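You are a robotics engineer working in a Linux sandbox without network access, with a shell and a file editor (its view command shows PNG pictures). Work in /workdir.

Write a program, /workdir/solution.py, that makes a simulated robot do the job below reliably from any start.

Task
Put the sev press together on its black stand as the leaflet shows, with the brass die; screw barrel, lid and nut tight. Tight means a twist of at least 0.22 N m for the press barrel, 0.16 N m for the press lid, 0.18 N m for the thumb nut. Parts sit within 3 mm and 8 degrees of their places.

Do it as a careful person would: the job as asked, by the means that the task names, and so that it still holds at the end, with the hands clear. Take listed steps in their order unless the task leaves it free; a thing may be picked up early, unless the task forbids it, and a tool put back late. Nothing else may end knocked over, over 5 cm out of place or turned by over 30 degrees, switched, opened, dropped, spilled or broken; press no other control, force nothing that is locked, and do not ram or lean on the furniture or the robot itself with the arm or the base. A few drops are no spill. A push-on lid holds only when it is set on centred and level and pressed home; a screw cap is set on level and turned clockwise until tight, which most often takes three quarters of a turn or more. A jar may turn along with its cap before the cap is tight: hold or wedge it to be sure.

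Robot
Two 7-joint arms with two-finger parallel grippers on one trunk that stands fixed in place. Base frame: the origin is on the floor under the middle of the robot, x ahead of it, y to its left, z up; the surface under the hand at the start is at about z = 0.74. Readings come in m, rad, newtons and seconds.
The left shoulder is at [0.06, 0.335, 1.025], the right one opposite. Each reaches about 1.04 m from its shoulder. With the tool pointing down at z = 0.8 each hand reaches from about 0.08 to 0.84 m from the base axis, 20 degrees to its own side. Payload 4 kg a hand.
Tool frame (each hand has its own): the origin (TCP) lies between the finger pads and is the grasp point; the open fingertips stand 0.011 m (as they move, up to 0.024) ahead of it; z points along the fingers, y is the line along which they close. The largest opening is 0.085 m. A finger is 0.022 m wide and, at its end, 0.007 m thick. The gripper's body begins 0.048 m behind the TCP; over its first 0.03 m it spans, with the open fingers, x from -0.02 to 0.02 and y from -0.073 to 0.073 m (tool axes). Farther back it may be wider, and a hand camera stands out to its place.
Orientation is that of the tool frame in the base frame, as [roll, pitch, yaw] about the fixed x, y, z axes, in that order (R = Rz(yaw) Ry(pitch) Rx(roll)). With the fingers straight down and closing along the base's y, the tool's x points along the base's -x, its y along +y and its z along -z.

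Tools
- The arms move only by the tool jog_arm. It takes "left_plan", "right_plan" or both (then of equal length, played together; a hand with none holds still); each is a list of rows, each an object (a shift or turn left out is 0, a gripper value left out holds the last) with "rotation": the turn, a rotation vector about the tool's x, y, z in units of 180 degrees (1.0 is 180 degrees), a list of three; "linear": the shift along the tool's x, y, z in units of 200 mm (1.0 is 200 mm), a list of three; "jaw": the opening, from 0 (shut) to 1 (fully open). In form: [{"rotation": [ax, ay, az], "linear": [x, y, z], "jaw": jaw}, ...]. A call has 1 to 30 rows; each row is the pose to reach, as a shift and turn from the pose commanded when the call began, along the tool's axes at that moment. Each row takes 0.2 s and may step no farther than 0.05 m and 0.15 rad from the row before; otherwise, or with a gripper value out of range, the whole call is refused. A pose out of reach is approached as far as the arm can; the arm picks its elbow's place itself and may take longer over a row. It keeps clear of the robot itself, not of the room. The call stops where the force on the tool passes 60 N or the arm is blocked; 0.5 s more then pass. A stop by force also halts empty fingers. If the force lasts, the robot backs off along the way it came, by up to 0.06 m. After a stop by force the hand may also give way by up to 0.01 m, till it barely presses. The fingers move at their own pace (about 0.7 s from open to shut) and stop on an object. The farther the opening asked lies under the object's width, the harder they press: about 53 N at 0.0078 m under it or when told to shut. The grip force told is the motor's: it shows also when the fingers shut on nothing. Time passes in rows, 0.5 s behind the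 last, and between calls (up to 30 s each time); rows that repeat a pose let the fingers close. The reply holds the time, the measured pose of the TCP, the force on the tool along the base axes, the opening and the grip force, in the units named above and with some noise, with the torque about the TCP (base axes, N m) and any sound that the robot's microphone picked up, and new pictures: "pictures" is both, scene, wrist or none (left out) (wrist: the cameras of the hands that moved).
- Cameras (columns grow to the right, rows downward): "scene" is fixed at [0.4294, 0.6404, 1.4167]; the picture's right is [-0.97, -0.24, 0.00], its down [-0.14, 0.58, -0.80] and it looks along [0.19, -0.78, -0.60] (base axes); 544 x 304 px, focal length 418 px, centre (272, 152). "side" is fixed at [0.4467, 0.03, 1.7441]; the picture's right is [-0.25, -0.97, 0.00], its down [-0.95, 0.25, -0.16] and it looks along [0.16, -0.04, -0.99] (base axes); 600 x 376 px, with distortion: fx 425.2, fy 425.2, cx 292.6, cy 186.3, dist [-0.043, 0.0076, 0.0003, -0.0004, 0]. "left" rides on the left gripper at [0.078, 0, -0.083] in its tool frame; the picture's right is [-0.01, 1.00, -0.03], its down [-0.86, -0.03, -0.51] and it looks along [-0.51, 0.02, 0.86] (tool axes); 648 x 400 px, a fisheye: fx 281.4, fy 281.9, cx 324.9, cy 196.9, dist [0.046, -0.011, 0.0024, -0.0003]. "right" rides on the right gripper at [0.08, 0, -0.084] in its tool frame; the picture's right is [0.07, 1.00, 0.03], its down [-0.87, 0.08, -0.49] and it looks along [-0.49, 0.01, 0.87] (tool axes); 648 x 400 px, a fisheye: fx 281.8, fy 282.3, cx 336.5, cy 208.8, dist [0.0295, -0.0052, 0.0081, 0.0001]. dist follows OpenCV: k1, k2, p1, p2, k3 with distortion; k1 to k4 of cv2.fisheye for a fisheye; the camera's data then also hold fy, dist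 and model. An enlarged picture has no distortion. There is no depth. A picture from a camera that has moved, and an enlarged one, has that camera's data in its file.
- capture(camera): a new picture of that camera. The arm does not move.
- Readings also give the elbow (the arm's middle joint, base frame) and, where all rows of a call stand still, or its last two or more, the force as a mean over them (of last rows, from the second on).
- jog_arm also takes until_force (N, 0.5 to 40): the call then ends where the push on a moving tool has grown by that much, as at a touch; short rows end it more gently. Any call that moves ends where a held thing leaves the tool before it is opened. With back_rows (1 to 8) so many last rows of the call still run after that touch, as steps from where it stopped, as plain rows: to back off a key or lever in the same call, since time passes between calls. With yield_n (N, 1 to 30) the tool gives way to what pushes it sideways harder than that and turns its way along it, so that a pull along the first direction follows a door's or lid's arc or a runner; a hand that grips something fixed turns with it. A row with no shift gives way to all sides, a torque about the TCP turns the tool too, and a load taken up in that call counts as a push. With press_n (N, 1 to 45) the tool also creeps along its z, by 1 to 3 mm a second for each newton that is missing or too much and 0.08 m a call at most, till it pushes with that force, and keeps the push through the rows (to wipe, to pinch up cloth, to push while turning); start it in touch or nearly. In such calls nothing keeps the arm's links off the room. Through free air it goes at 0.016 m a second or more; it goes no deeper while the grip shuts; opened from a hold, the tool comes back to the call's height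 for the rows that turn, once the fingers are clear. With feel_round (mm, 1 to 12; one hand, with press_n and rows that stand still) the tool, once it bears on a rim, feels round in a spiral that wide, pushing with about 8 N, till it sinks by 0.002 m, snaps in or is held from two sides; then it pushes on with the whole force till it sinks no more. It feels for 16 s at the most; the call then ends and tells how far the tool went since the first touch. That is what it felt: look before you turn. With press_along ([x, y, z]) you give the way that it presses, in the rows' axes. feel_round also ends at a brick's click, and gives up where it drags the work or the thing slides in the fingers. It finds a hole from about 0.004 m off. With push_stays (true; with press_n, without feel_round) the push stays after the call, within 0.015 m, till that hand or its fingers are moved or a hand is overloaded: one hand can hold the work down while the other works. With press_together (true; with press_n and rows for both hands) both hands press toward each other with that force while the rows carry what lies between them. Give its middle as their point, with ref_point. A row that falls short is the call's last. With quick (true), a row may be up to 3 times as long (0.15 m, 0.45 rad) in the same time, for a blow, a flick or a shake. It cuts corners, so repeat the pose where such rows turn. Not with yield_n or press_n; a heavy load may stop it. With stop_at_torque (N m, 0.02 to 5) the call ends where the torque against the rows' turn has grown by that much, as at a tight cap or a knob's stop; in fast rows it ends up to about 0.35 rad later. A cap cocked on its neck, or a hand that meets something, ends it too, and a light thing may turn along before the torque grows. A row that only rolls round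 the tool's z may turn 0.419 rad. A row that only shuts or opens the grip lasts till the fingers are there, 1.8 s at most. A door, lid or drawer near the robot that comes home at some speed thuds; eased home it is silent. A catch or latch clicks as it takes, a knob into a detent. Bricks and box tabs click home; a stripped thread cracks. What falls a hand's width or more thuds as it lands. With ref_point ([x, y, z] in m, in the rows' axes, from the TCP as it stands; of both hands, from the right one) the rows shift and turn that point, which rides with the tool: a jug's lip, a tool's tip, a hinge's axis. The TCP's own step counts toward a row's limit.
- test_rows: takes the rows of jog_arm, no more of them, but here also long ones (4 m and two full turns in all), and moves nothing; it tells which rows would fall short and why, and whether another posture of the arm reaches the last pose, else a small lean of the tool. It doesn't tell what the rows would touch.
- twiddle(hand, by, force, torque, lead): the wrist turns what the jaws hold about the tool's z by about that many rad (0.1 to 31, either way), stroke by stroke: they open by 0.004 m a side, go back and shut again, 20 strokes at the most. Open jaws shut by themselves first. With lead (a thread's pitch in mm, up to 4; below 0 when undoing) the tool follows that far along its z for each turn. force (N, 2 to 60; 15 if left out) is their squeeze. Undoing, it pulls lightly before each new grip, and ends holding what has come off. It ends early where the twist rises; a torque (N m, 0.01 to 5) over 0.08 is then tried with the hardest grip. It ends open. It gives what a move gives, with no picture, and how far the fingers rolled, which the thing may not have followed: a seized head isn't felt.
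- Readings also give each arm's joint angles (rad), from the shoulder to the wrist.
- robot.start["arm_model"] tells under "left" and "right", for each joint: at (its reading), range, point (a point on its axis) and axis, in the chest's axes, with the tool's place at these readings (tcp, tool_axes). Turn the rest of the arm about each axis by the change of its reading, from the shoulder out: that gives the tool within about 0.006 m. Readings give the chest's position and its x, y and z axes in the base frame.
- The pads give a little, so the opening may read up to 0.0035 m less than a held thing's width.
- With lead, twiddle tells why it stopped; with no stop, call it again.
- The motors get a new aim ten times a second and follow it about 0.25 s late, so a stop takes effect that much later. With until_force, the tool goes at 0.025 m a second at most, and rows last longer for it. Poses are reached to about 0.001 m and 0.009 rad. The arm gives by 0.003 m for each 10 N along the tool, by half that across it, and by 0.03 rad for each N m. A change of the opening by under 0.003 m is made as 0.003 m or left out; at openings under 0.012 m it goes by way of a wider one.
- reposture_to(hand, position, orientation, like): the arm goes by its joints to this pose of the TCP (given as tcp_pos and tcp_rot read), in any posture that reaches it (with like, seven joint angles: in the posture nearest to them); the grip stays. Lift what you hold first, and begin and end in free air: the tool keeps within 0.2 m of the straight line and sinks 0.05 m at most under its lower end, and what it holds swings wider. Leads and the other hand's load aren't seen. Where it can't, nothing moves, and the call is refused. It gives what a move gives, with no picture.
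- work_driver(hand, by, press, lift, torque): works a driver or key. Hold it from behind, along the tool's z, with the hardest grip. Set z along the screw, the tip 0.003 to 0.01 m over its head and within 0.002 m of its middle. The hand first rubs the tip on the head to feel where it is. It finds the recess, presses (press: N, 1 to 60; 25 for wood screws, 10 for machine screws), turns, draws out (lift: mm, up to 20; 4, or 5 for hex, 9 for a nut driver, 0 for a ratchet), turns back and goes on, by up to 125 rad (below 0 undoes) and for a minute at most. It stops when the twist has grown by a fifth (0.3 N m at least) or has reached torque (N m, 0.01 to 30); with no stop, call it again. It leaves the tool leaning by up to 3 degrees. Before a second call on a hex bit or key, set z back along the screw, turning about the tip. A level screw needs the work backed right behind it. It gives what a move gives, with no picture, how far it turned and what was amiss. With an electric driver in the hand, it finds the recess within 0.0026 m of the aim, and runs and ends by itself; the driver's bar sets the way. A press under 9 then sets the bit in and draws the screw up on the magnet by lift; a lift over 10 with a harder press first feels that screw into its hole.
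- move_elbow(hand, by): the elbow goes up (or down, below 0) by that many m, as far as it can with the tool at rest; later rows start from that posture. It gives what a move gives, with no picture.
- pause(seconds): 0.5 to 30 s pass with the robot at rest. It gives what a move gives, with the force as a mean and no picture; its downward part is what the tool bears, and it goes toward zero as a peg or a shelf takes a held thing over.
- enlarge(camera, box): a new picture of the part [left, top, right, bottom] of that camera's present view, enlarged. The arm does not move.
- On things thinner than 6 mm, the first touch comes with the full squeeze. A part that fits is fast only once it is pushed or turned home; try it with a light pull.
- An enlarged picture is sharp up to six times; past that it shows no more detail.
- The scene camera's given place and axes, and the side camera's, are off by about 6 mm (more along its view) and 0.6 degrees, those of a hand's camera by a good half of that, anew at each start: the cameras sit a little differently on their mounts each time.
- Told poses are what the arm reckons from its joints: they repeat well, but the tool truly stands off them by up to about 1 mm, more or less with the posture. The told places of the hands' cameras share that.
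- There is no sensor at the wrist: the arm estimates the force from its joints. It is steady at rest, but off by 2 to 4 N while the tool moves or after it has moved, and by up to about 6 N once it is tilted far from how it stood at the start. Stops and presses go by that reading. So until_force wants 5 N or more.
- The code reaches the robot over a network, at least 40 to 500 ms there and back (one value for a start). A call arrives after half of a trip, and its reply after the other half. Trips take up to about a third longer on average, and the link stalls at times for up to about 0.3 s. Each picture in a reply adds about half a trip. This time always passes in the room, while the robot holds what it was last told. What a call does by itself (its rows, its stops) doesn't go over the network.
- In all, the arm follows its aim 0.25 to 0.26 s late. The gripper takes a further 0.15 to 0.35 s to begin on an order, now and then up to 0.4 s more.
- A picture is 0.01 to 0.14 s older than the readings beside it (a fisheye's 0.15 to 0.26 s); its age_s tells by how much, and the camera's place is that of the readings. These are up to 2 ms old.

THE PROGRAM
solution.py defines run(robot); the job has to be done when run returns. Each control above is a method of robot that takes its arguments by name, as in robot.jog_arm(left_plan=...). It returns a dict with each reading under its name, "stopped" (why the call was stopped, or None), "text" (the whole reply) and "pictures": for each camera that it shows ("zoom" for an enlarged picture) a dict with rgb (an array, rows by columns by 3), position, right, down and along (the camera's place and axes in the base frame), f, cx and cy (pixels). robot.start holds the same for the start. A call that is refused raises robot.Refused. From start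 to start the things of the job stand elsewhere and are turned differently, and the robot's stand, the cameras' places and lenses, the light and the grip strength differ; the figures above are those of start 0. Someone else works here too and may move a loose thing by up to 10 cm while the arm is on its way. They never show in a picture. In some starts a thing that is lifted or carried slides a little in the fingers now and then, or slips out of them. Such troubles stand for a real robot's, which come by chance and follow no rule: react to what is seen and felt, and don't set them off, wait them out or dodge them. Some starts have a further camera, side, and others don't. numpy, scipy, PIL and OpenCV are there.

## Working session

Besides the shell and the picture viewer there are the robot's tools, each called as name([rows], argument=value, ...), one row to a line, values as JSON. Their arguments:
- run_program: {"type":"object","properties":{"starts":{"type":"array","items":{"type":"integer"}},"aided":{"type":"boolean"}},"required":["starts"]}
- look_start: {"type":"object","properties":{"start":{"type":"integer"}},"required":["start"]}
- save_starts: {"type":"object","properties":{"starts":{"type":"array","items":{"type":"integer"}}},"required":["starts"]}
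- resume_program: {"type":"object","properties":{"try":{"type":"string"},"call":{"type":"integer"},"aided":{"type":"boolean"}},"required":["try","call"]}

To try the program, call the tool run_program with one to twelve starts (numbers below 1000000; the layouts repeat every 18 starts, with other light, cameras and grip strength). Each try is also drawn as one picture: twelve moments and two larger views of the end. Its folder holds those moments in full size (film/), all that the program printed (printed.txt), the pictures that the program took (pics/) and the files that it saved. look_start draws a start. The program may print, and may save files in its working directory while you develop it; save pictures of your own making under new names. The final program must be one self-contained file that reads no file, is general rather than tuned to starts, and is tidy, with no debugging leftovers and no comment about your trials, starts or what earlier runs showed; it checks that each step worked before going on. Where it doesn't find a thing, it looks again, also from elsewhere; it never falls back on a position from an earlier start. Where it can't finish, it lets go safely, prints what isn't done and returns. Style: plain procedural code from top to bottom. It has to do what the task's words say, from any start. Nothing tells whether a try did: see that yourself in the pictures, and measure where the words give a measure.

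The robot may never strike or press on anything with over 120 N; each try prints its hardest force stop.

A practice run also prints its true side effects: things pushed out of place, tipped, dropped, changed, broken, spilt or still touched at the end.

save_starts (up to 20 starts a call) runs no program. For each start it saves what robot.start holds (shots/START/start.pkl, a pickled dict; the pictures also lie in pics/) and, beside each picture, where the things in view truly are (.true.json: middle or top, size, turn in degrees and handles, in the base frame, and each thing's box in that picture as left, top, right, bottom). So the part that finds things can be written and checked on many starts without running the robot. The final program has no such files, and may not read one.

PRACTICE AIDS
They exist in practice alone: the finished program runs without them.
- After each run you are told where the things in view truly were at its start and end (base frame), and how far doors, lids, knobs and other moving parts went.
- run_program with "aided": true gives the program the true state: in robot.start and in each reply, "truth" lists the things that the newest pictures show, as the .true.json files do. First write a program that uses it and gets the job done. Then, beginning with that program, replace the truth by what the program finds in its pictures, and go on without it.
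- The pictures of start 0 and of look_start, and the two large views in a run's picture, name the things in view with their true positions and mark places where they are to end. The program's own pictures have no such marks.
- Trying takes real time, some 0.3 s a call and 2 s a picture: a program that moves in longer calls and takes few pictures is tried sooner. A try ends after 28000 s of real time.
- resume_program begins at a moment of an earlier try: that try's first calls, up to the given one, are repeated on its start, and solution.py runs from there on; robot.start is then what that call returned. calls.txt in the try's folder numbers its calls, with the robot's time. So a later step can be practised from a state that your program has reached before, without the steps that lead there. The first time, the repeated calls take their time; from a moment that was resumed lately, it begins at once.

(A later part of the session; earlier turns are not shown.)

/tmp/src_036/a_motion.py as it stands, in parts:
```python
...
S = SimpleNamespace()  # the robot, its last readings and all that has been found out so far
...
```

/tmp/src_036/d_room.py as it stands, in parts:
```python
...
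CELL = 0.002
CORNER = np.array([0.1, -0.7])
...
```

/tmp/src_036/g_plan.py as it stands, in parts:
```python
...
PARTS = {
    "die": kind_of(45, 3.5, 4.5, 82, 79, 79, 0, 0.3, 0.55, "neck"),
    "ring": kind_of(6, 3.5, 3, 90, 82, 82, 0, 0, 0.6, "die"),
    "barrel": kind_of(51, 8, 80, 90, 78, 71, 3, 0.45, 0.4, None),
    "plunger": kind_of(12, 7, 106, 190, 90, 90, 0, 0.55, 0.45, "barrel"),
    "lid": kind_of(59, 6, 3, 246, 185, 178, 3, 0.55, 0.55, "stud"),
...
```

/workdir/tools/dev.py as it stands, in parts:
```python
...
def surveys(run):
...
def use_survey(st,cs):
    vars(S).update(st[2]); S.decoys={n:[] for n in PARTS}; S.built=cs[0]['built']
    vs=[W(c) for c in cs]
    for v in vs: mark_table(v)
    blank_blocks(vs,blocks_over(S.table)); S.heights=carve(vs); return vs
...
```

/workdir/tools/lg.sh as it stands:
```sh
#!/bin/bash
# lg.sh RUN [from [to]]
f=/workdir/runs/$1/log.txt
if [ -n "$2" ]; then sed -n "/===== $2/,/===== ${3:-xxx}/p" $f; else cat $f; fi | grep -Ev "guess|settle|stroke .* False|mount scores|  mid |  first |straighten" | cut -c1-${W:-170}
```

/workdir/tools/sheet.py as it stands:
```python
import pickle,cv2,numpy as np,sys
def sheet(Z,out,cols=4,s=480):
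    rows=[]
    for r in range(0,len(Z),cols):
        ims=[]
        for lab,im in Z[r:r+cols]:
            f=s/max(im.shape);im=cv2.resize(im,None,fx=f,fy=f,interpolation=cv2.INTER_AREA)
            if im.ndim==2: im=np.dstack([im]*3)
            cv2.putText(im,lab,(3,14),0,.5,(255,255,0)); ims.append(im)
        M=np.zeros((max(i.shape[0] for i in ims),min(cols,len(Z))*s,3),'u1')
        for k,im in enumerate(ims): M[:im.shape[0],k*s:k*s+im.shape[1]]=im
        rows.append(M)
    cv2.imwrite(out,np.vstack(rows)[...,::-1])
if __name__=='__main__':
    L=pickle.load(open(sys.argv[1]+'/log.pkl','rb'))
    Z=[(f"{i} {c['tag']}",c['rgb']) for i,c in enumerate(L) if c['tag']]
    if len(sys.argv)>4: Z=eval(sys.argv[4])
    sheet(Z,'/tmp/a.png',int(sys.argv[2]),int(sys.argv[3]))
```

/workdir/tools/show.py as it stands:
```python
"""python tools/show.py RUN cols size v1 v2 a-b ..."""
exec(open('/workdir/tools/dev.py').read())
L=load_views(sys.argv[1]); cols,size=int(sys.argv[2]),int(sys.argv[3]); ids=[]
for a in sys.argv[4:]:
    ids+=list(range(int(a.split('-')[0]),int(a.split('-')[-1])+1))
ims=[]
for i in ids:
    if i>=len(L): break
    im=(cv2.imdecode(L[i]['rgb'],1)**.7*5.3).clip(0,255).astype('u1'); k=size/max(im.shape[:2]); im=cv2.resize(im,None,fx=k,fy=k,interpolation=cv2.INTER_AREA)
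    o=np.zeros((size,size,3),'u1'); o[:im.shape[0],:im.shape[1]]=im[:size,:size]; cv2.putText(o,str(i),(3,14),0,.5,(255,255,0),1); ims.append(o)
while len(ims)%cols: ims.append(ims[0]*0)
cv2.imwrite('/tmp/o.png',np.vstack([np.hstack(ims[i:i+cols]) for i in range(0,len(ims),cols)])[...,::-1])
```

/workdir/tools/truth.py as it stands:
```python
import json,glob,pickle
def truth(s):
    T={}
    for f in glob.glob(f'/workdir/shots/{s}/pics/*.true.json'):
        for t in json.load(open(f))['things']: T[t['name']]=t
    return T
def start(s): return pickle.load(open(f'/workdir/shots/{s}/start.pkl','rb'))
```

View /tmp/o1.png

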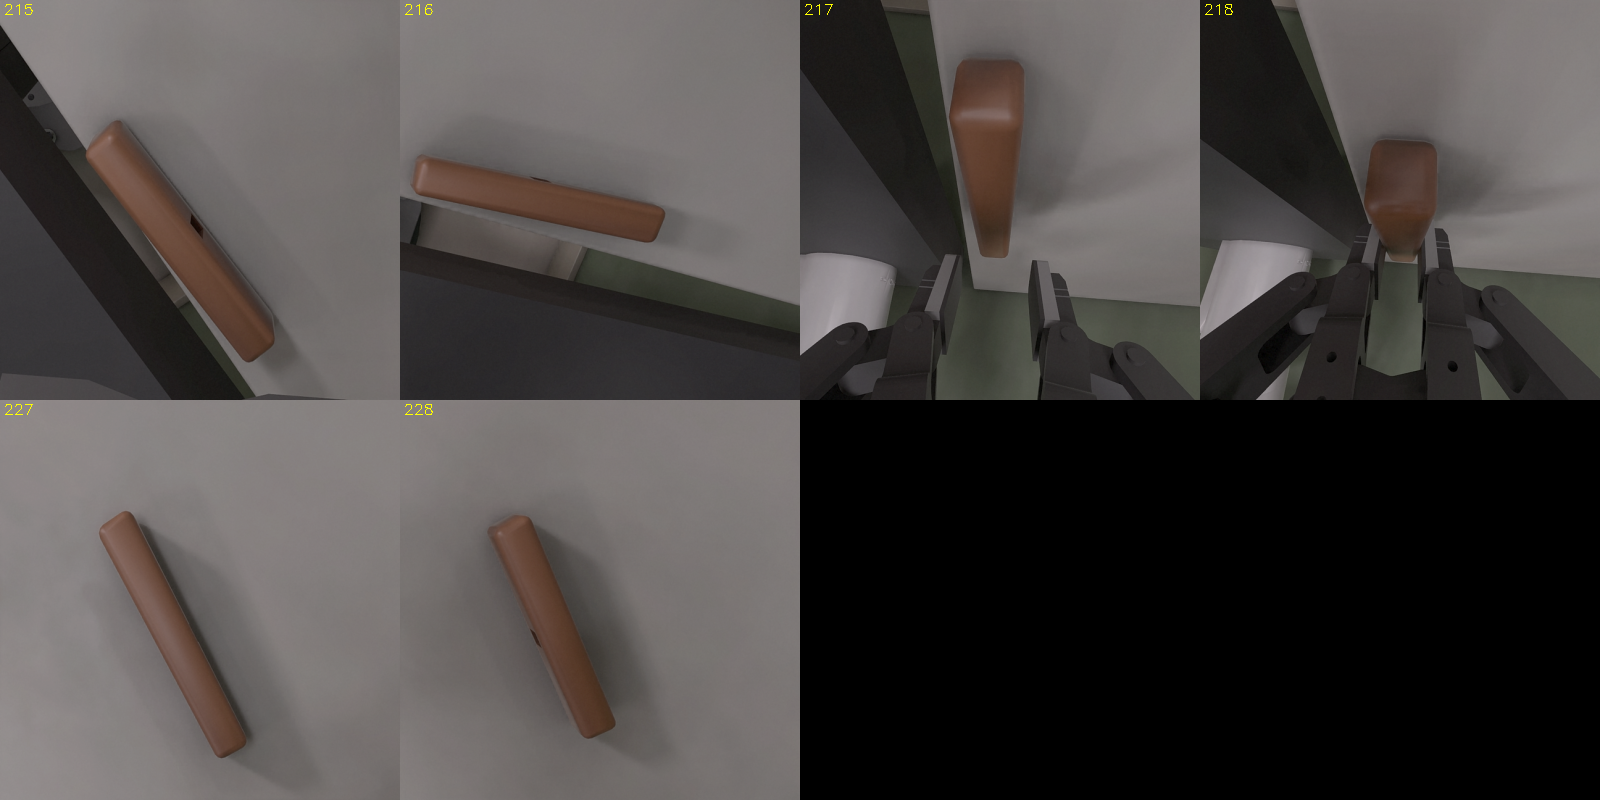

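View /tmp/o.png

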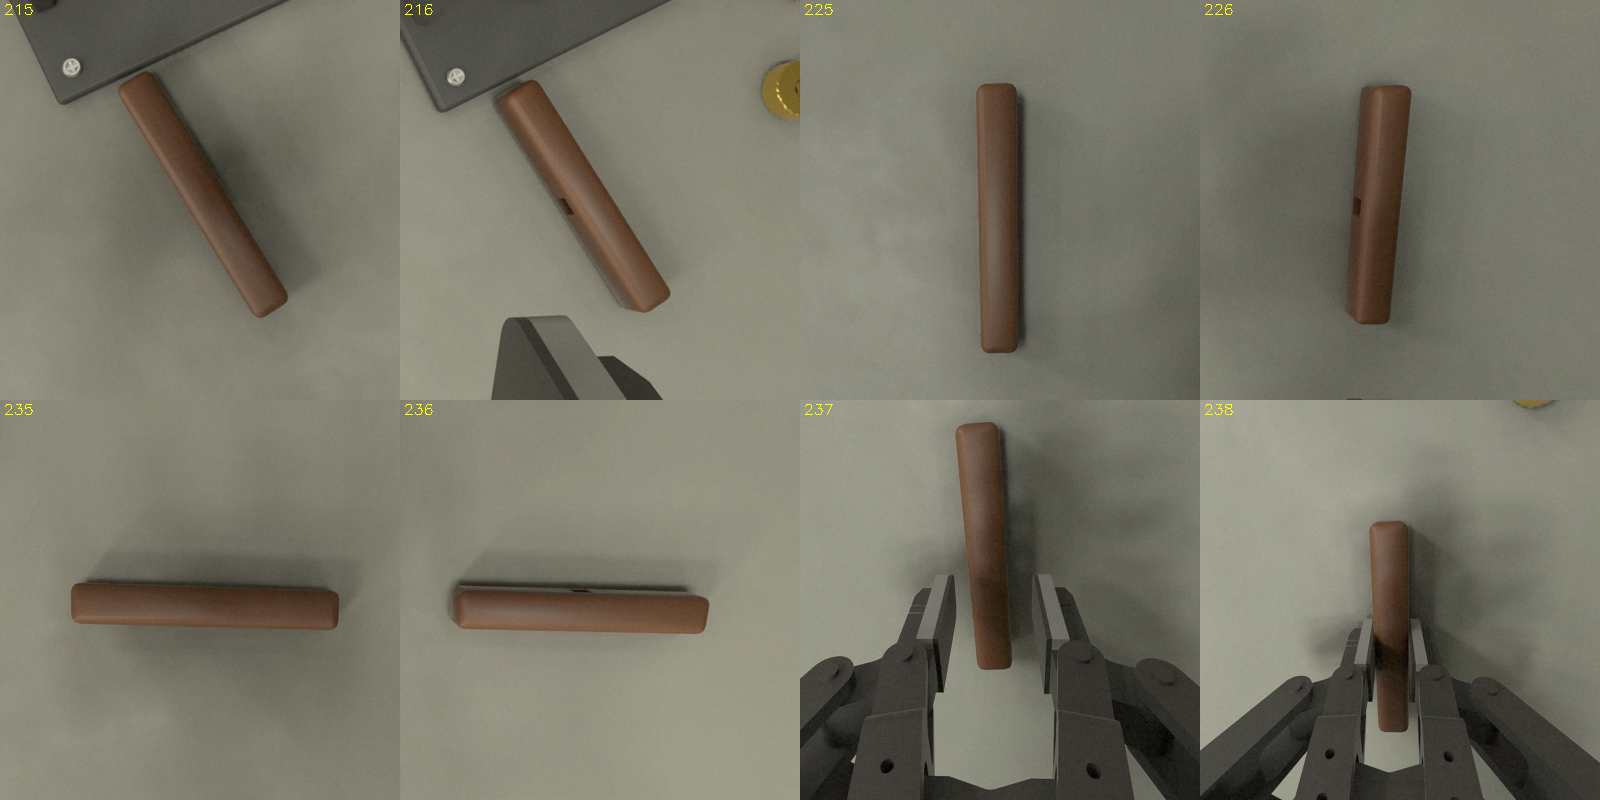

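```bash
cd /workdir && for s in 100 106; do tail -8 runs/036_start$s/log.txt | cut -c1-150; done; W=150 tools/lg.sh 036_start108 ring | sed -n 8,24p;  W=150 tools/lg.sh 036_start104 ring barrel| sed -n 8,22p; grep -h LOST runs/036*/log.txt; cat /tmp/t9.py | head -30
```

```text
c254 v104 t606    true barrel [0.595, -0.189, 0.772] 93 6
c257 v105 t608 on press barrel 0.3815 [3.26 1.72 72.25] 0.0049 -0
c262 v113 t625 guess barrel 1.625 [0.5962 -0.1879 0.7718] 0.5865
c269 v115 t660 inspect barrel [0.5658 0.0773] 1.625 [0.5957 -0.1883 0.7723] -1.545 0.559
c269 v115 t660 LOST there is no way to take the barrel [0.595, -0.189, 0.772]
c271 v115 t668 straighten left 1.2 [0.0668, 0.368, 1.4439]
c273 v115 t672 straighten right 1.2 [0.074, -0.2992, 1.4439]
c273 v115 t672 end real 1360 cpu 283
c412 v140 t927 inspect plunger [0.0922 0.1164] 0 [0.7786 0.0308 0.8259] -0 0.497
c412 v140 t927 leaning 0.2008 2.207 [0.7933 0.0466 0.7987]
c412 v140 t927 guess plunger 1.69 [0.7742 0.1153 0.7602] 0.4428
c418 v142 t953 inspect plunger [0.04 0.4728] 1.69 [0.7735 0.1164 0.7609] 1.73 0.9888
c418 v142 t953 LOST there is no way to take the plunger [0.775, 0.114, 0.761]
c420 v142 t957 straighten right 1.2 [0.0749, -0.293, 1.4441]
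c422 v142 t963 straighten left 1.2 [0.067, 0.3667, 1.4442]
c422 v142 t963 end real 1684 cpu 295
c120 v58 t287 TROUBLE deliberate drop ring
c125 v58 t304 ===== ring real 782 cpu 131
c128 v59 t309    true ring [0.598, -0.151, 0.754] 22 149
c131 v60 t311 on press ring 0.4703 [-0.02 -1.45 81.79] 0.0248 0.0001
c157 v62 t349 on press ring 0.4627 [-0.36 -1.77 81.55] 0.016 0.0001
c170 v72 t398 inspect ring [0.681] 0 [0.6 -0.152 0.7451] 0 0.8505
c170 v72 t398 plan ring True right 0.5679 [0.5842 -0.1342 0.768 0.7259 -0 0] [0.67 -0.06 0.89 1.41 0 0] 0.0193
c178 v74 t405 on press die 0.7233 [-0.25 -0.55 79.94] 0.0055 -0.0001
c180 v75 t410 last look ring 0.3779 [-1.6 1.23 0.05]
c180 v75 t410 TROUBLE the ring is no longer where it was
c185 v75 t423 ===== ring real 961 cpu 159
c191 v77 t430 on press ring 0.4223 [1.83 3 81.25] 0.0471 -0.0001
c214 v79 t466 on press ring 0.4078 [2.57 2.58 81.03] 0.052 0.0005
c228 v89 t516 inspect ring [0.6576] 0 [0.5992 -0.151 0.7444] -0 0.8232
c228 v89 t516 plan ring True right 0.8812 [0.62 -0.15 0.77 -1.67 -0 0] [0.67 -0.05 0.89 1.21 0 0] 0.025
c236 v91 t523 on press die 0.7171 [-0.37 -0.78 79.77] 0.0049 -0.0001
c240 v92 t532 last look ring 0.3352 [-0.59 5.37 -0]
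c169 v73 t371 TROUBLE deliberate drop ring
c174 v73 t384 ===== ring real 843 cpu 154
c178 v74 t391    true ring [0.604, -0.096, 0.744] 167 -78
c181 v75 t393 on press ring 0.4758 [-0.55 0.71 80.87] 0.0506 -0.0003
c203 v77 t425 on press ring 0.4465 [-2.95 3.52 81.57] 0.0273 0
c215 v87 t468 inspect ring [0.7442] 0 [0.6032 -0.0967 0.7386] 0.0002 0.9043
c215 v87 t468 plan ring True right 1.432 [0.58 -0.09 0.76 1.21 -0 0] [0.653 -0.0264 0.8812 0.4409 0.0336 0] 0.019
c223 v89 t474 on press die 0.7232 [-0.21 0.51 80.39] 0.011 0.0002
c227 v90 t482 last look ring 0.3229 [2.82 -3.21 0.02]
c227 v90 t482 TROUBLE the ring is no longer where it was
c232 v90 t497 ===== ring real 978 cpu 181
c238 v92 t504 on press ring 0.4813 [-0.29 1.02 83.58] 0.0813 -0.0009
c268 v94 t546 on press ring 0.481 [-0.29 1.23 83.36] 0.09 -0.0016
c281 v104 t594 inspect ring [0.7413] 0 [0.6033 -0.0968 0.7381] 0.0013 0.916
c281 v104 t594 plan ring True right 1.881 [0.58 -0.11 0.76 2.01 -0 0] [0.6536 -0.0261 0.8812 0.4409 0.0083 0] 0.0217
c269 v115 t660 LOST there is no way to take the barrel [0.595, -0.189, 0.772]
c352 v138 t764 LOST the ring is nowhere to be seen [0.19, 0.44, 0.003]
c1101 v388 t2128 LOST the nut is nowhere to be seen [0.492, 0.636, 0.753]
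c686 v228 t1437 LOST there is no way to take the handle [0.468, -0.116, 0.749]
c1533 v478 t2691 LOST the washer is nowhere to be seen [1.009, -0.457, -0.004]
c1329 v412 t2494 LOST the buffer is nowhere to be seen [0.243, -0.632, 0.747]
c418 v142 t953 LOST there is no way to take the plunger [0.775, 0.114, 0.761]
c821 v258 t1633 LOST the handle won't lie so that it can be set on [0.451, -0.091, 0.747]
exec(open('tools/dev.py').read())
def can_follow(*a): return True
def park(h,afresh=False): pass
last=[None]
def note(*a): last[0]=a
S.tried=[]; S.holds={}; S.middle=.1
for s in map(int,sys.argv[1:]):
    vs=load_survey(s); T=truth(s); S.stand=np.r_[S.stand[:2],S.table]; S.axis={h:S.stand for h in HANDS}; S.middle=S.stand[1]
    S.aim={h:(rest_pose(h)[:3],axes(*rest_pose(h)[3:])) for h in HANDS}
    P={}
    for n in PARTS:
        if MN[n] not in T: continue
        C=np.array(T[MN[n]]['centre']); st=LOOKS[n][1][0]
        P[n]=fit_stance(steepest(vs,C,4),n,st,np.r_[C[:2],S.table],np.arange(0,6.28,.06))
        if n=='washer': P[n].turn=spin(np.radians(T['steel washer']['yaw']+90))
    out=[]; t0=time.time()
    for i,n in enumerate(PARTS):
        if n not in P: continue
        S.built=list(PARTS)[:i]; S.lying={k:P[k] for k in('barrel','plunger') if k not in S.built and k in P}
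        for onto in (True,False):
            w=plan(P[n],onto); tag='' if onto else 'S'
            out.append(f"{n[:3]} "+(f"{tag}{w[0][0]} c{last[0][4]:.1f} h{w[1][3]:.1f} l{w[1][4]:.2f}>l{w[2][4]:.2f}"+f" {last[0][7]*1e3:.0f}" if w else 'NONE!!'))
        g=rough_grasps(P[n]); out.append('rough %d'%len(g)+(' %.1f w%.0f l%.1f'%(g[0][0],g[0][4]*1e3,g[0][3][4]) if g else '')+'\n')
    print(s,' | '.join(out),round(time.time()-t0),flush=True)
```

```bash
cd /workdir && python tools/show.py 036_start100 2 350 114-115 && cp /tmp/o.png /tmp/a.png && python tools/show.py 036_start106 2 350 141-142 && cp /tmp/o.png /tmp/b.png && python tools/show.py 036_start108 2 350 71-72 && cp /tmp/o.png /tmp/c.png && python tools/show.py 036_start104 2 350 86-87 && python -c "
import cv2,numpy as np
a,b,c,d=[cv2.imread('/tmp/%s.png'%k) for k in 'abco']; cv2.imwrite('/tmp/o.png',np.vstack([np.hstack([a,b]),np.hstack([c,d])]))"
cat > /tmp/t33.py <<'E'
exec(open('/workdir/tools/dev.py').read())
ims=[]
for run,v in (('036_start100',113),('036_start106',140),('036_start101',388),('036_start104',412)):
    i,st,cs,tr=[s for s in surveys(run) if s[0]<=v][-1]; use_survey(st,cs)
    im=cv2.applyColorMap((np.sqrt(np.clip(S.heights/.25,0,1))*255).astype('u1'),cv2.COLORMAP_JET)
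    n=list(PARTS)[len(S.built)]
    for c in ([tr[n]['centre']] if n in tr else [])+[[.492,.636],[.243,-.632]]: cv2.circle(im,tuple(((np.array(c[:2])-CORNER)/CELL)[::-1].astype(int).tolist()),5,(255,255,255),1)
    ims.append(im[::-1,::-1])
cv2.imwrite('/tmp/o2.png',np.vstack([np.hstack(ims[:2]),np.hstack(ims[2:])]))
E
python /tmp/t33.py
```

```text
(no output)
```

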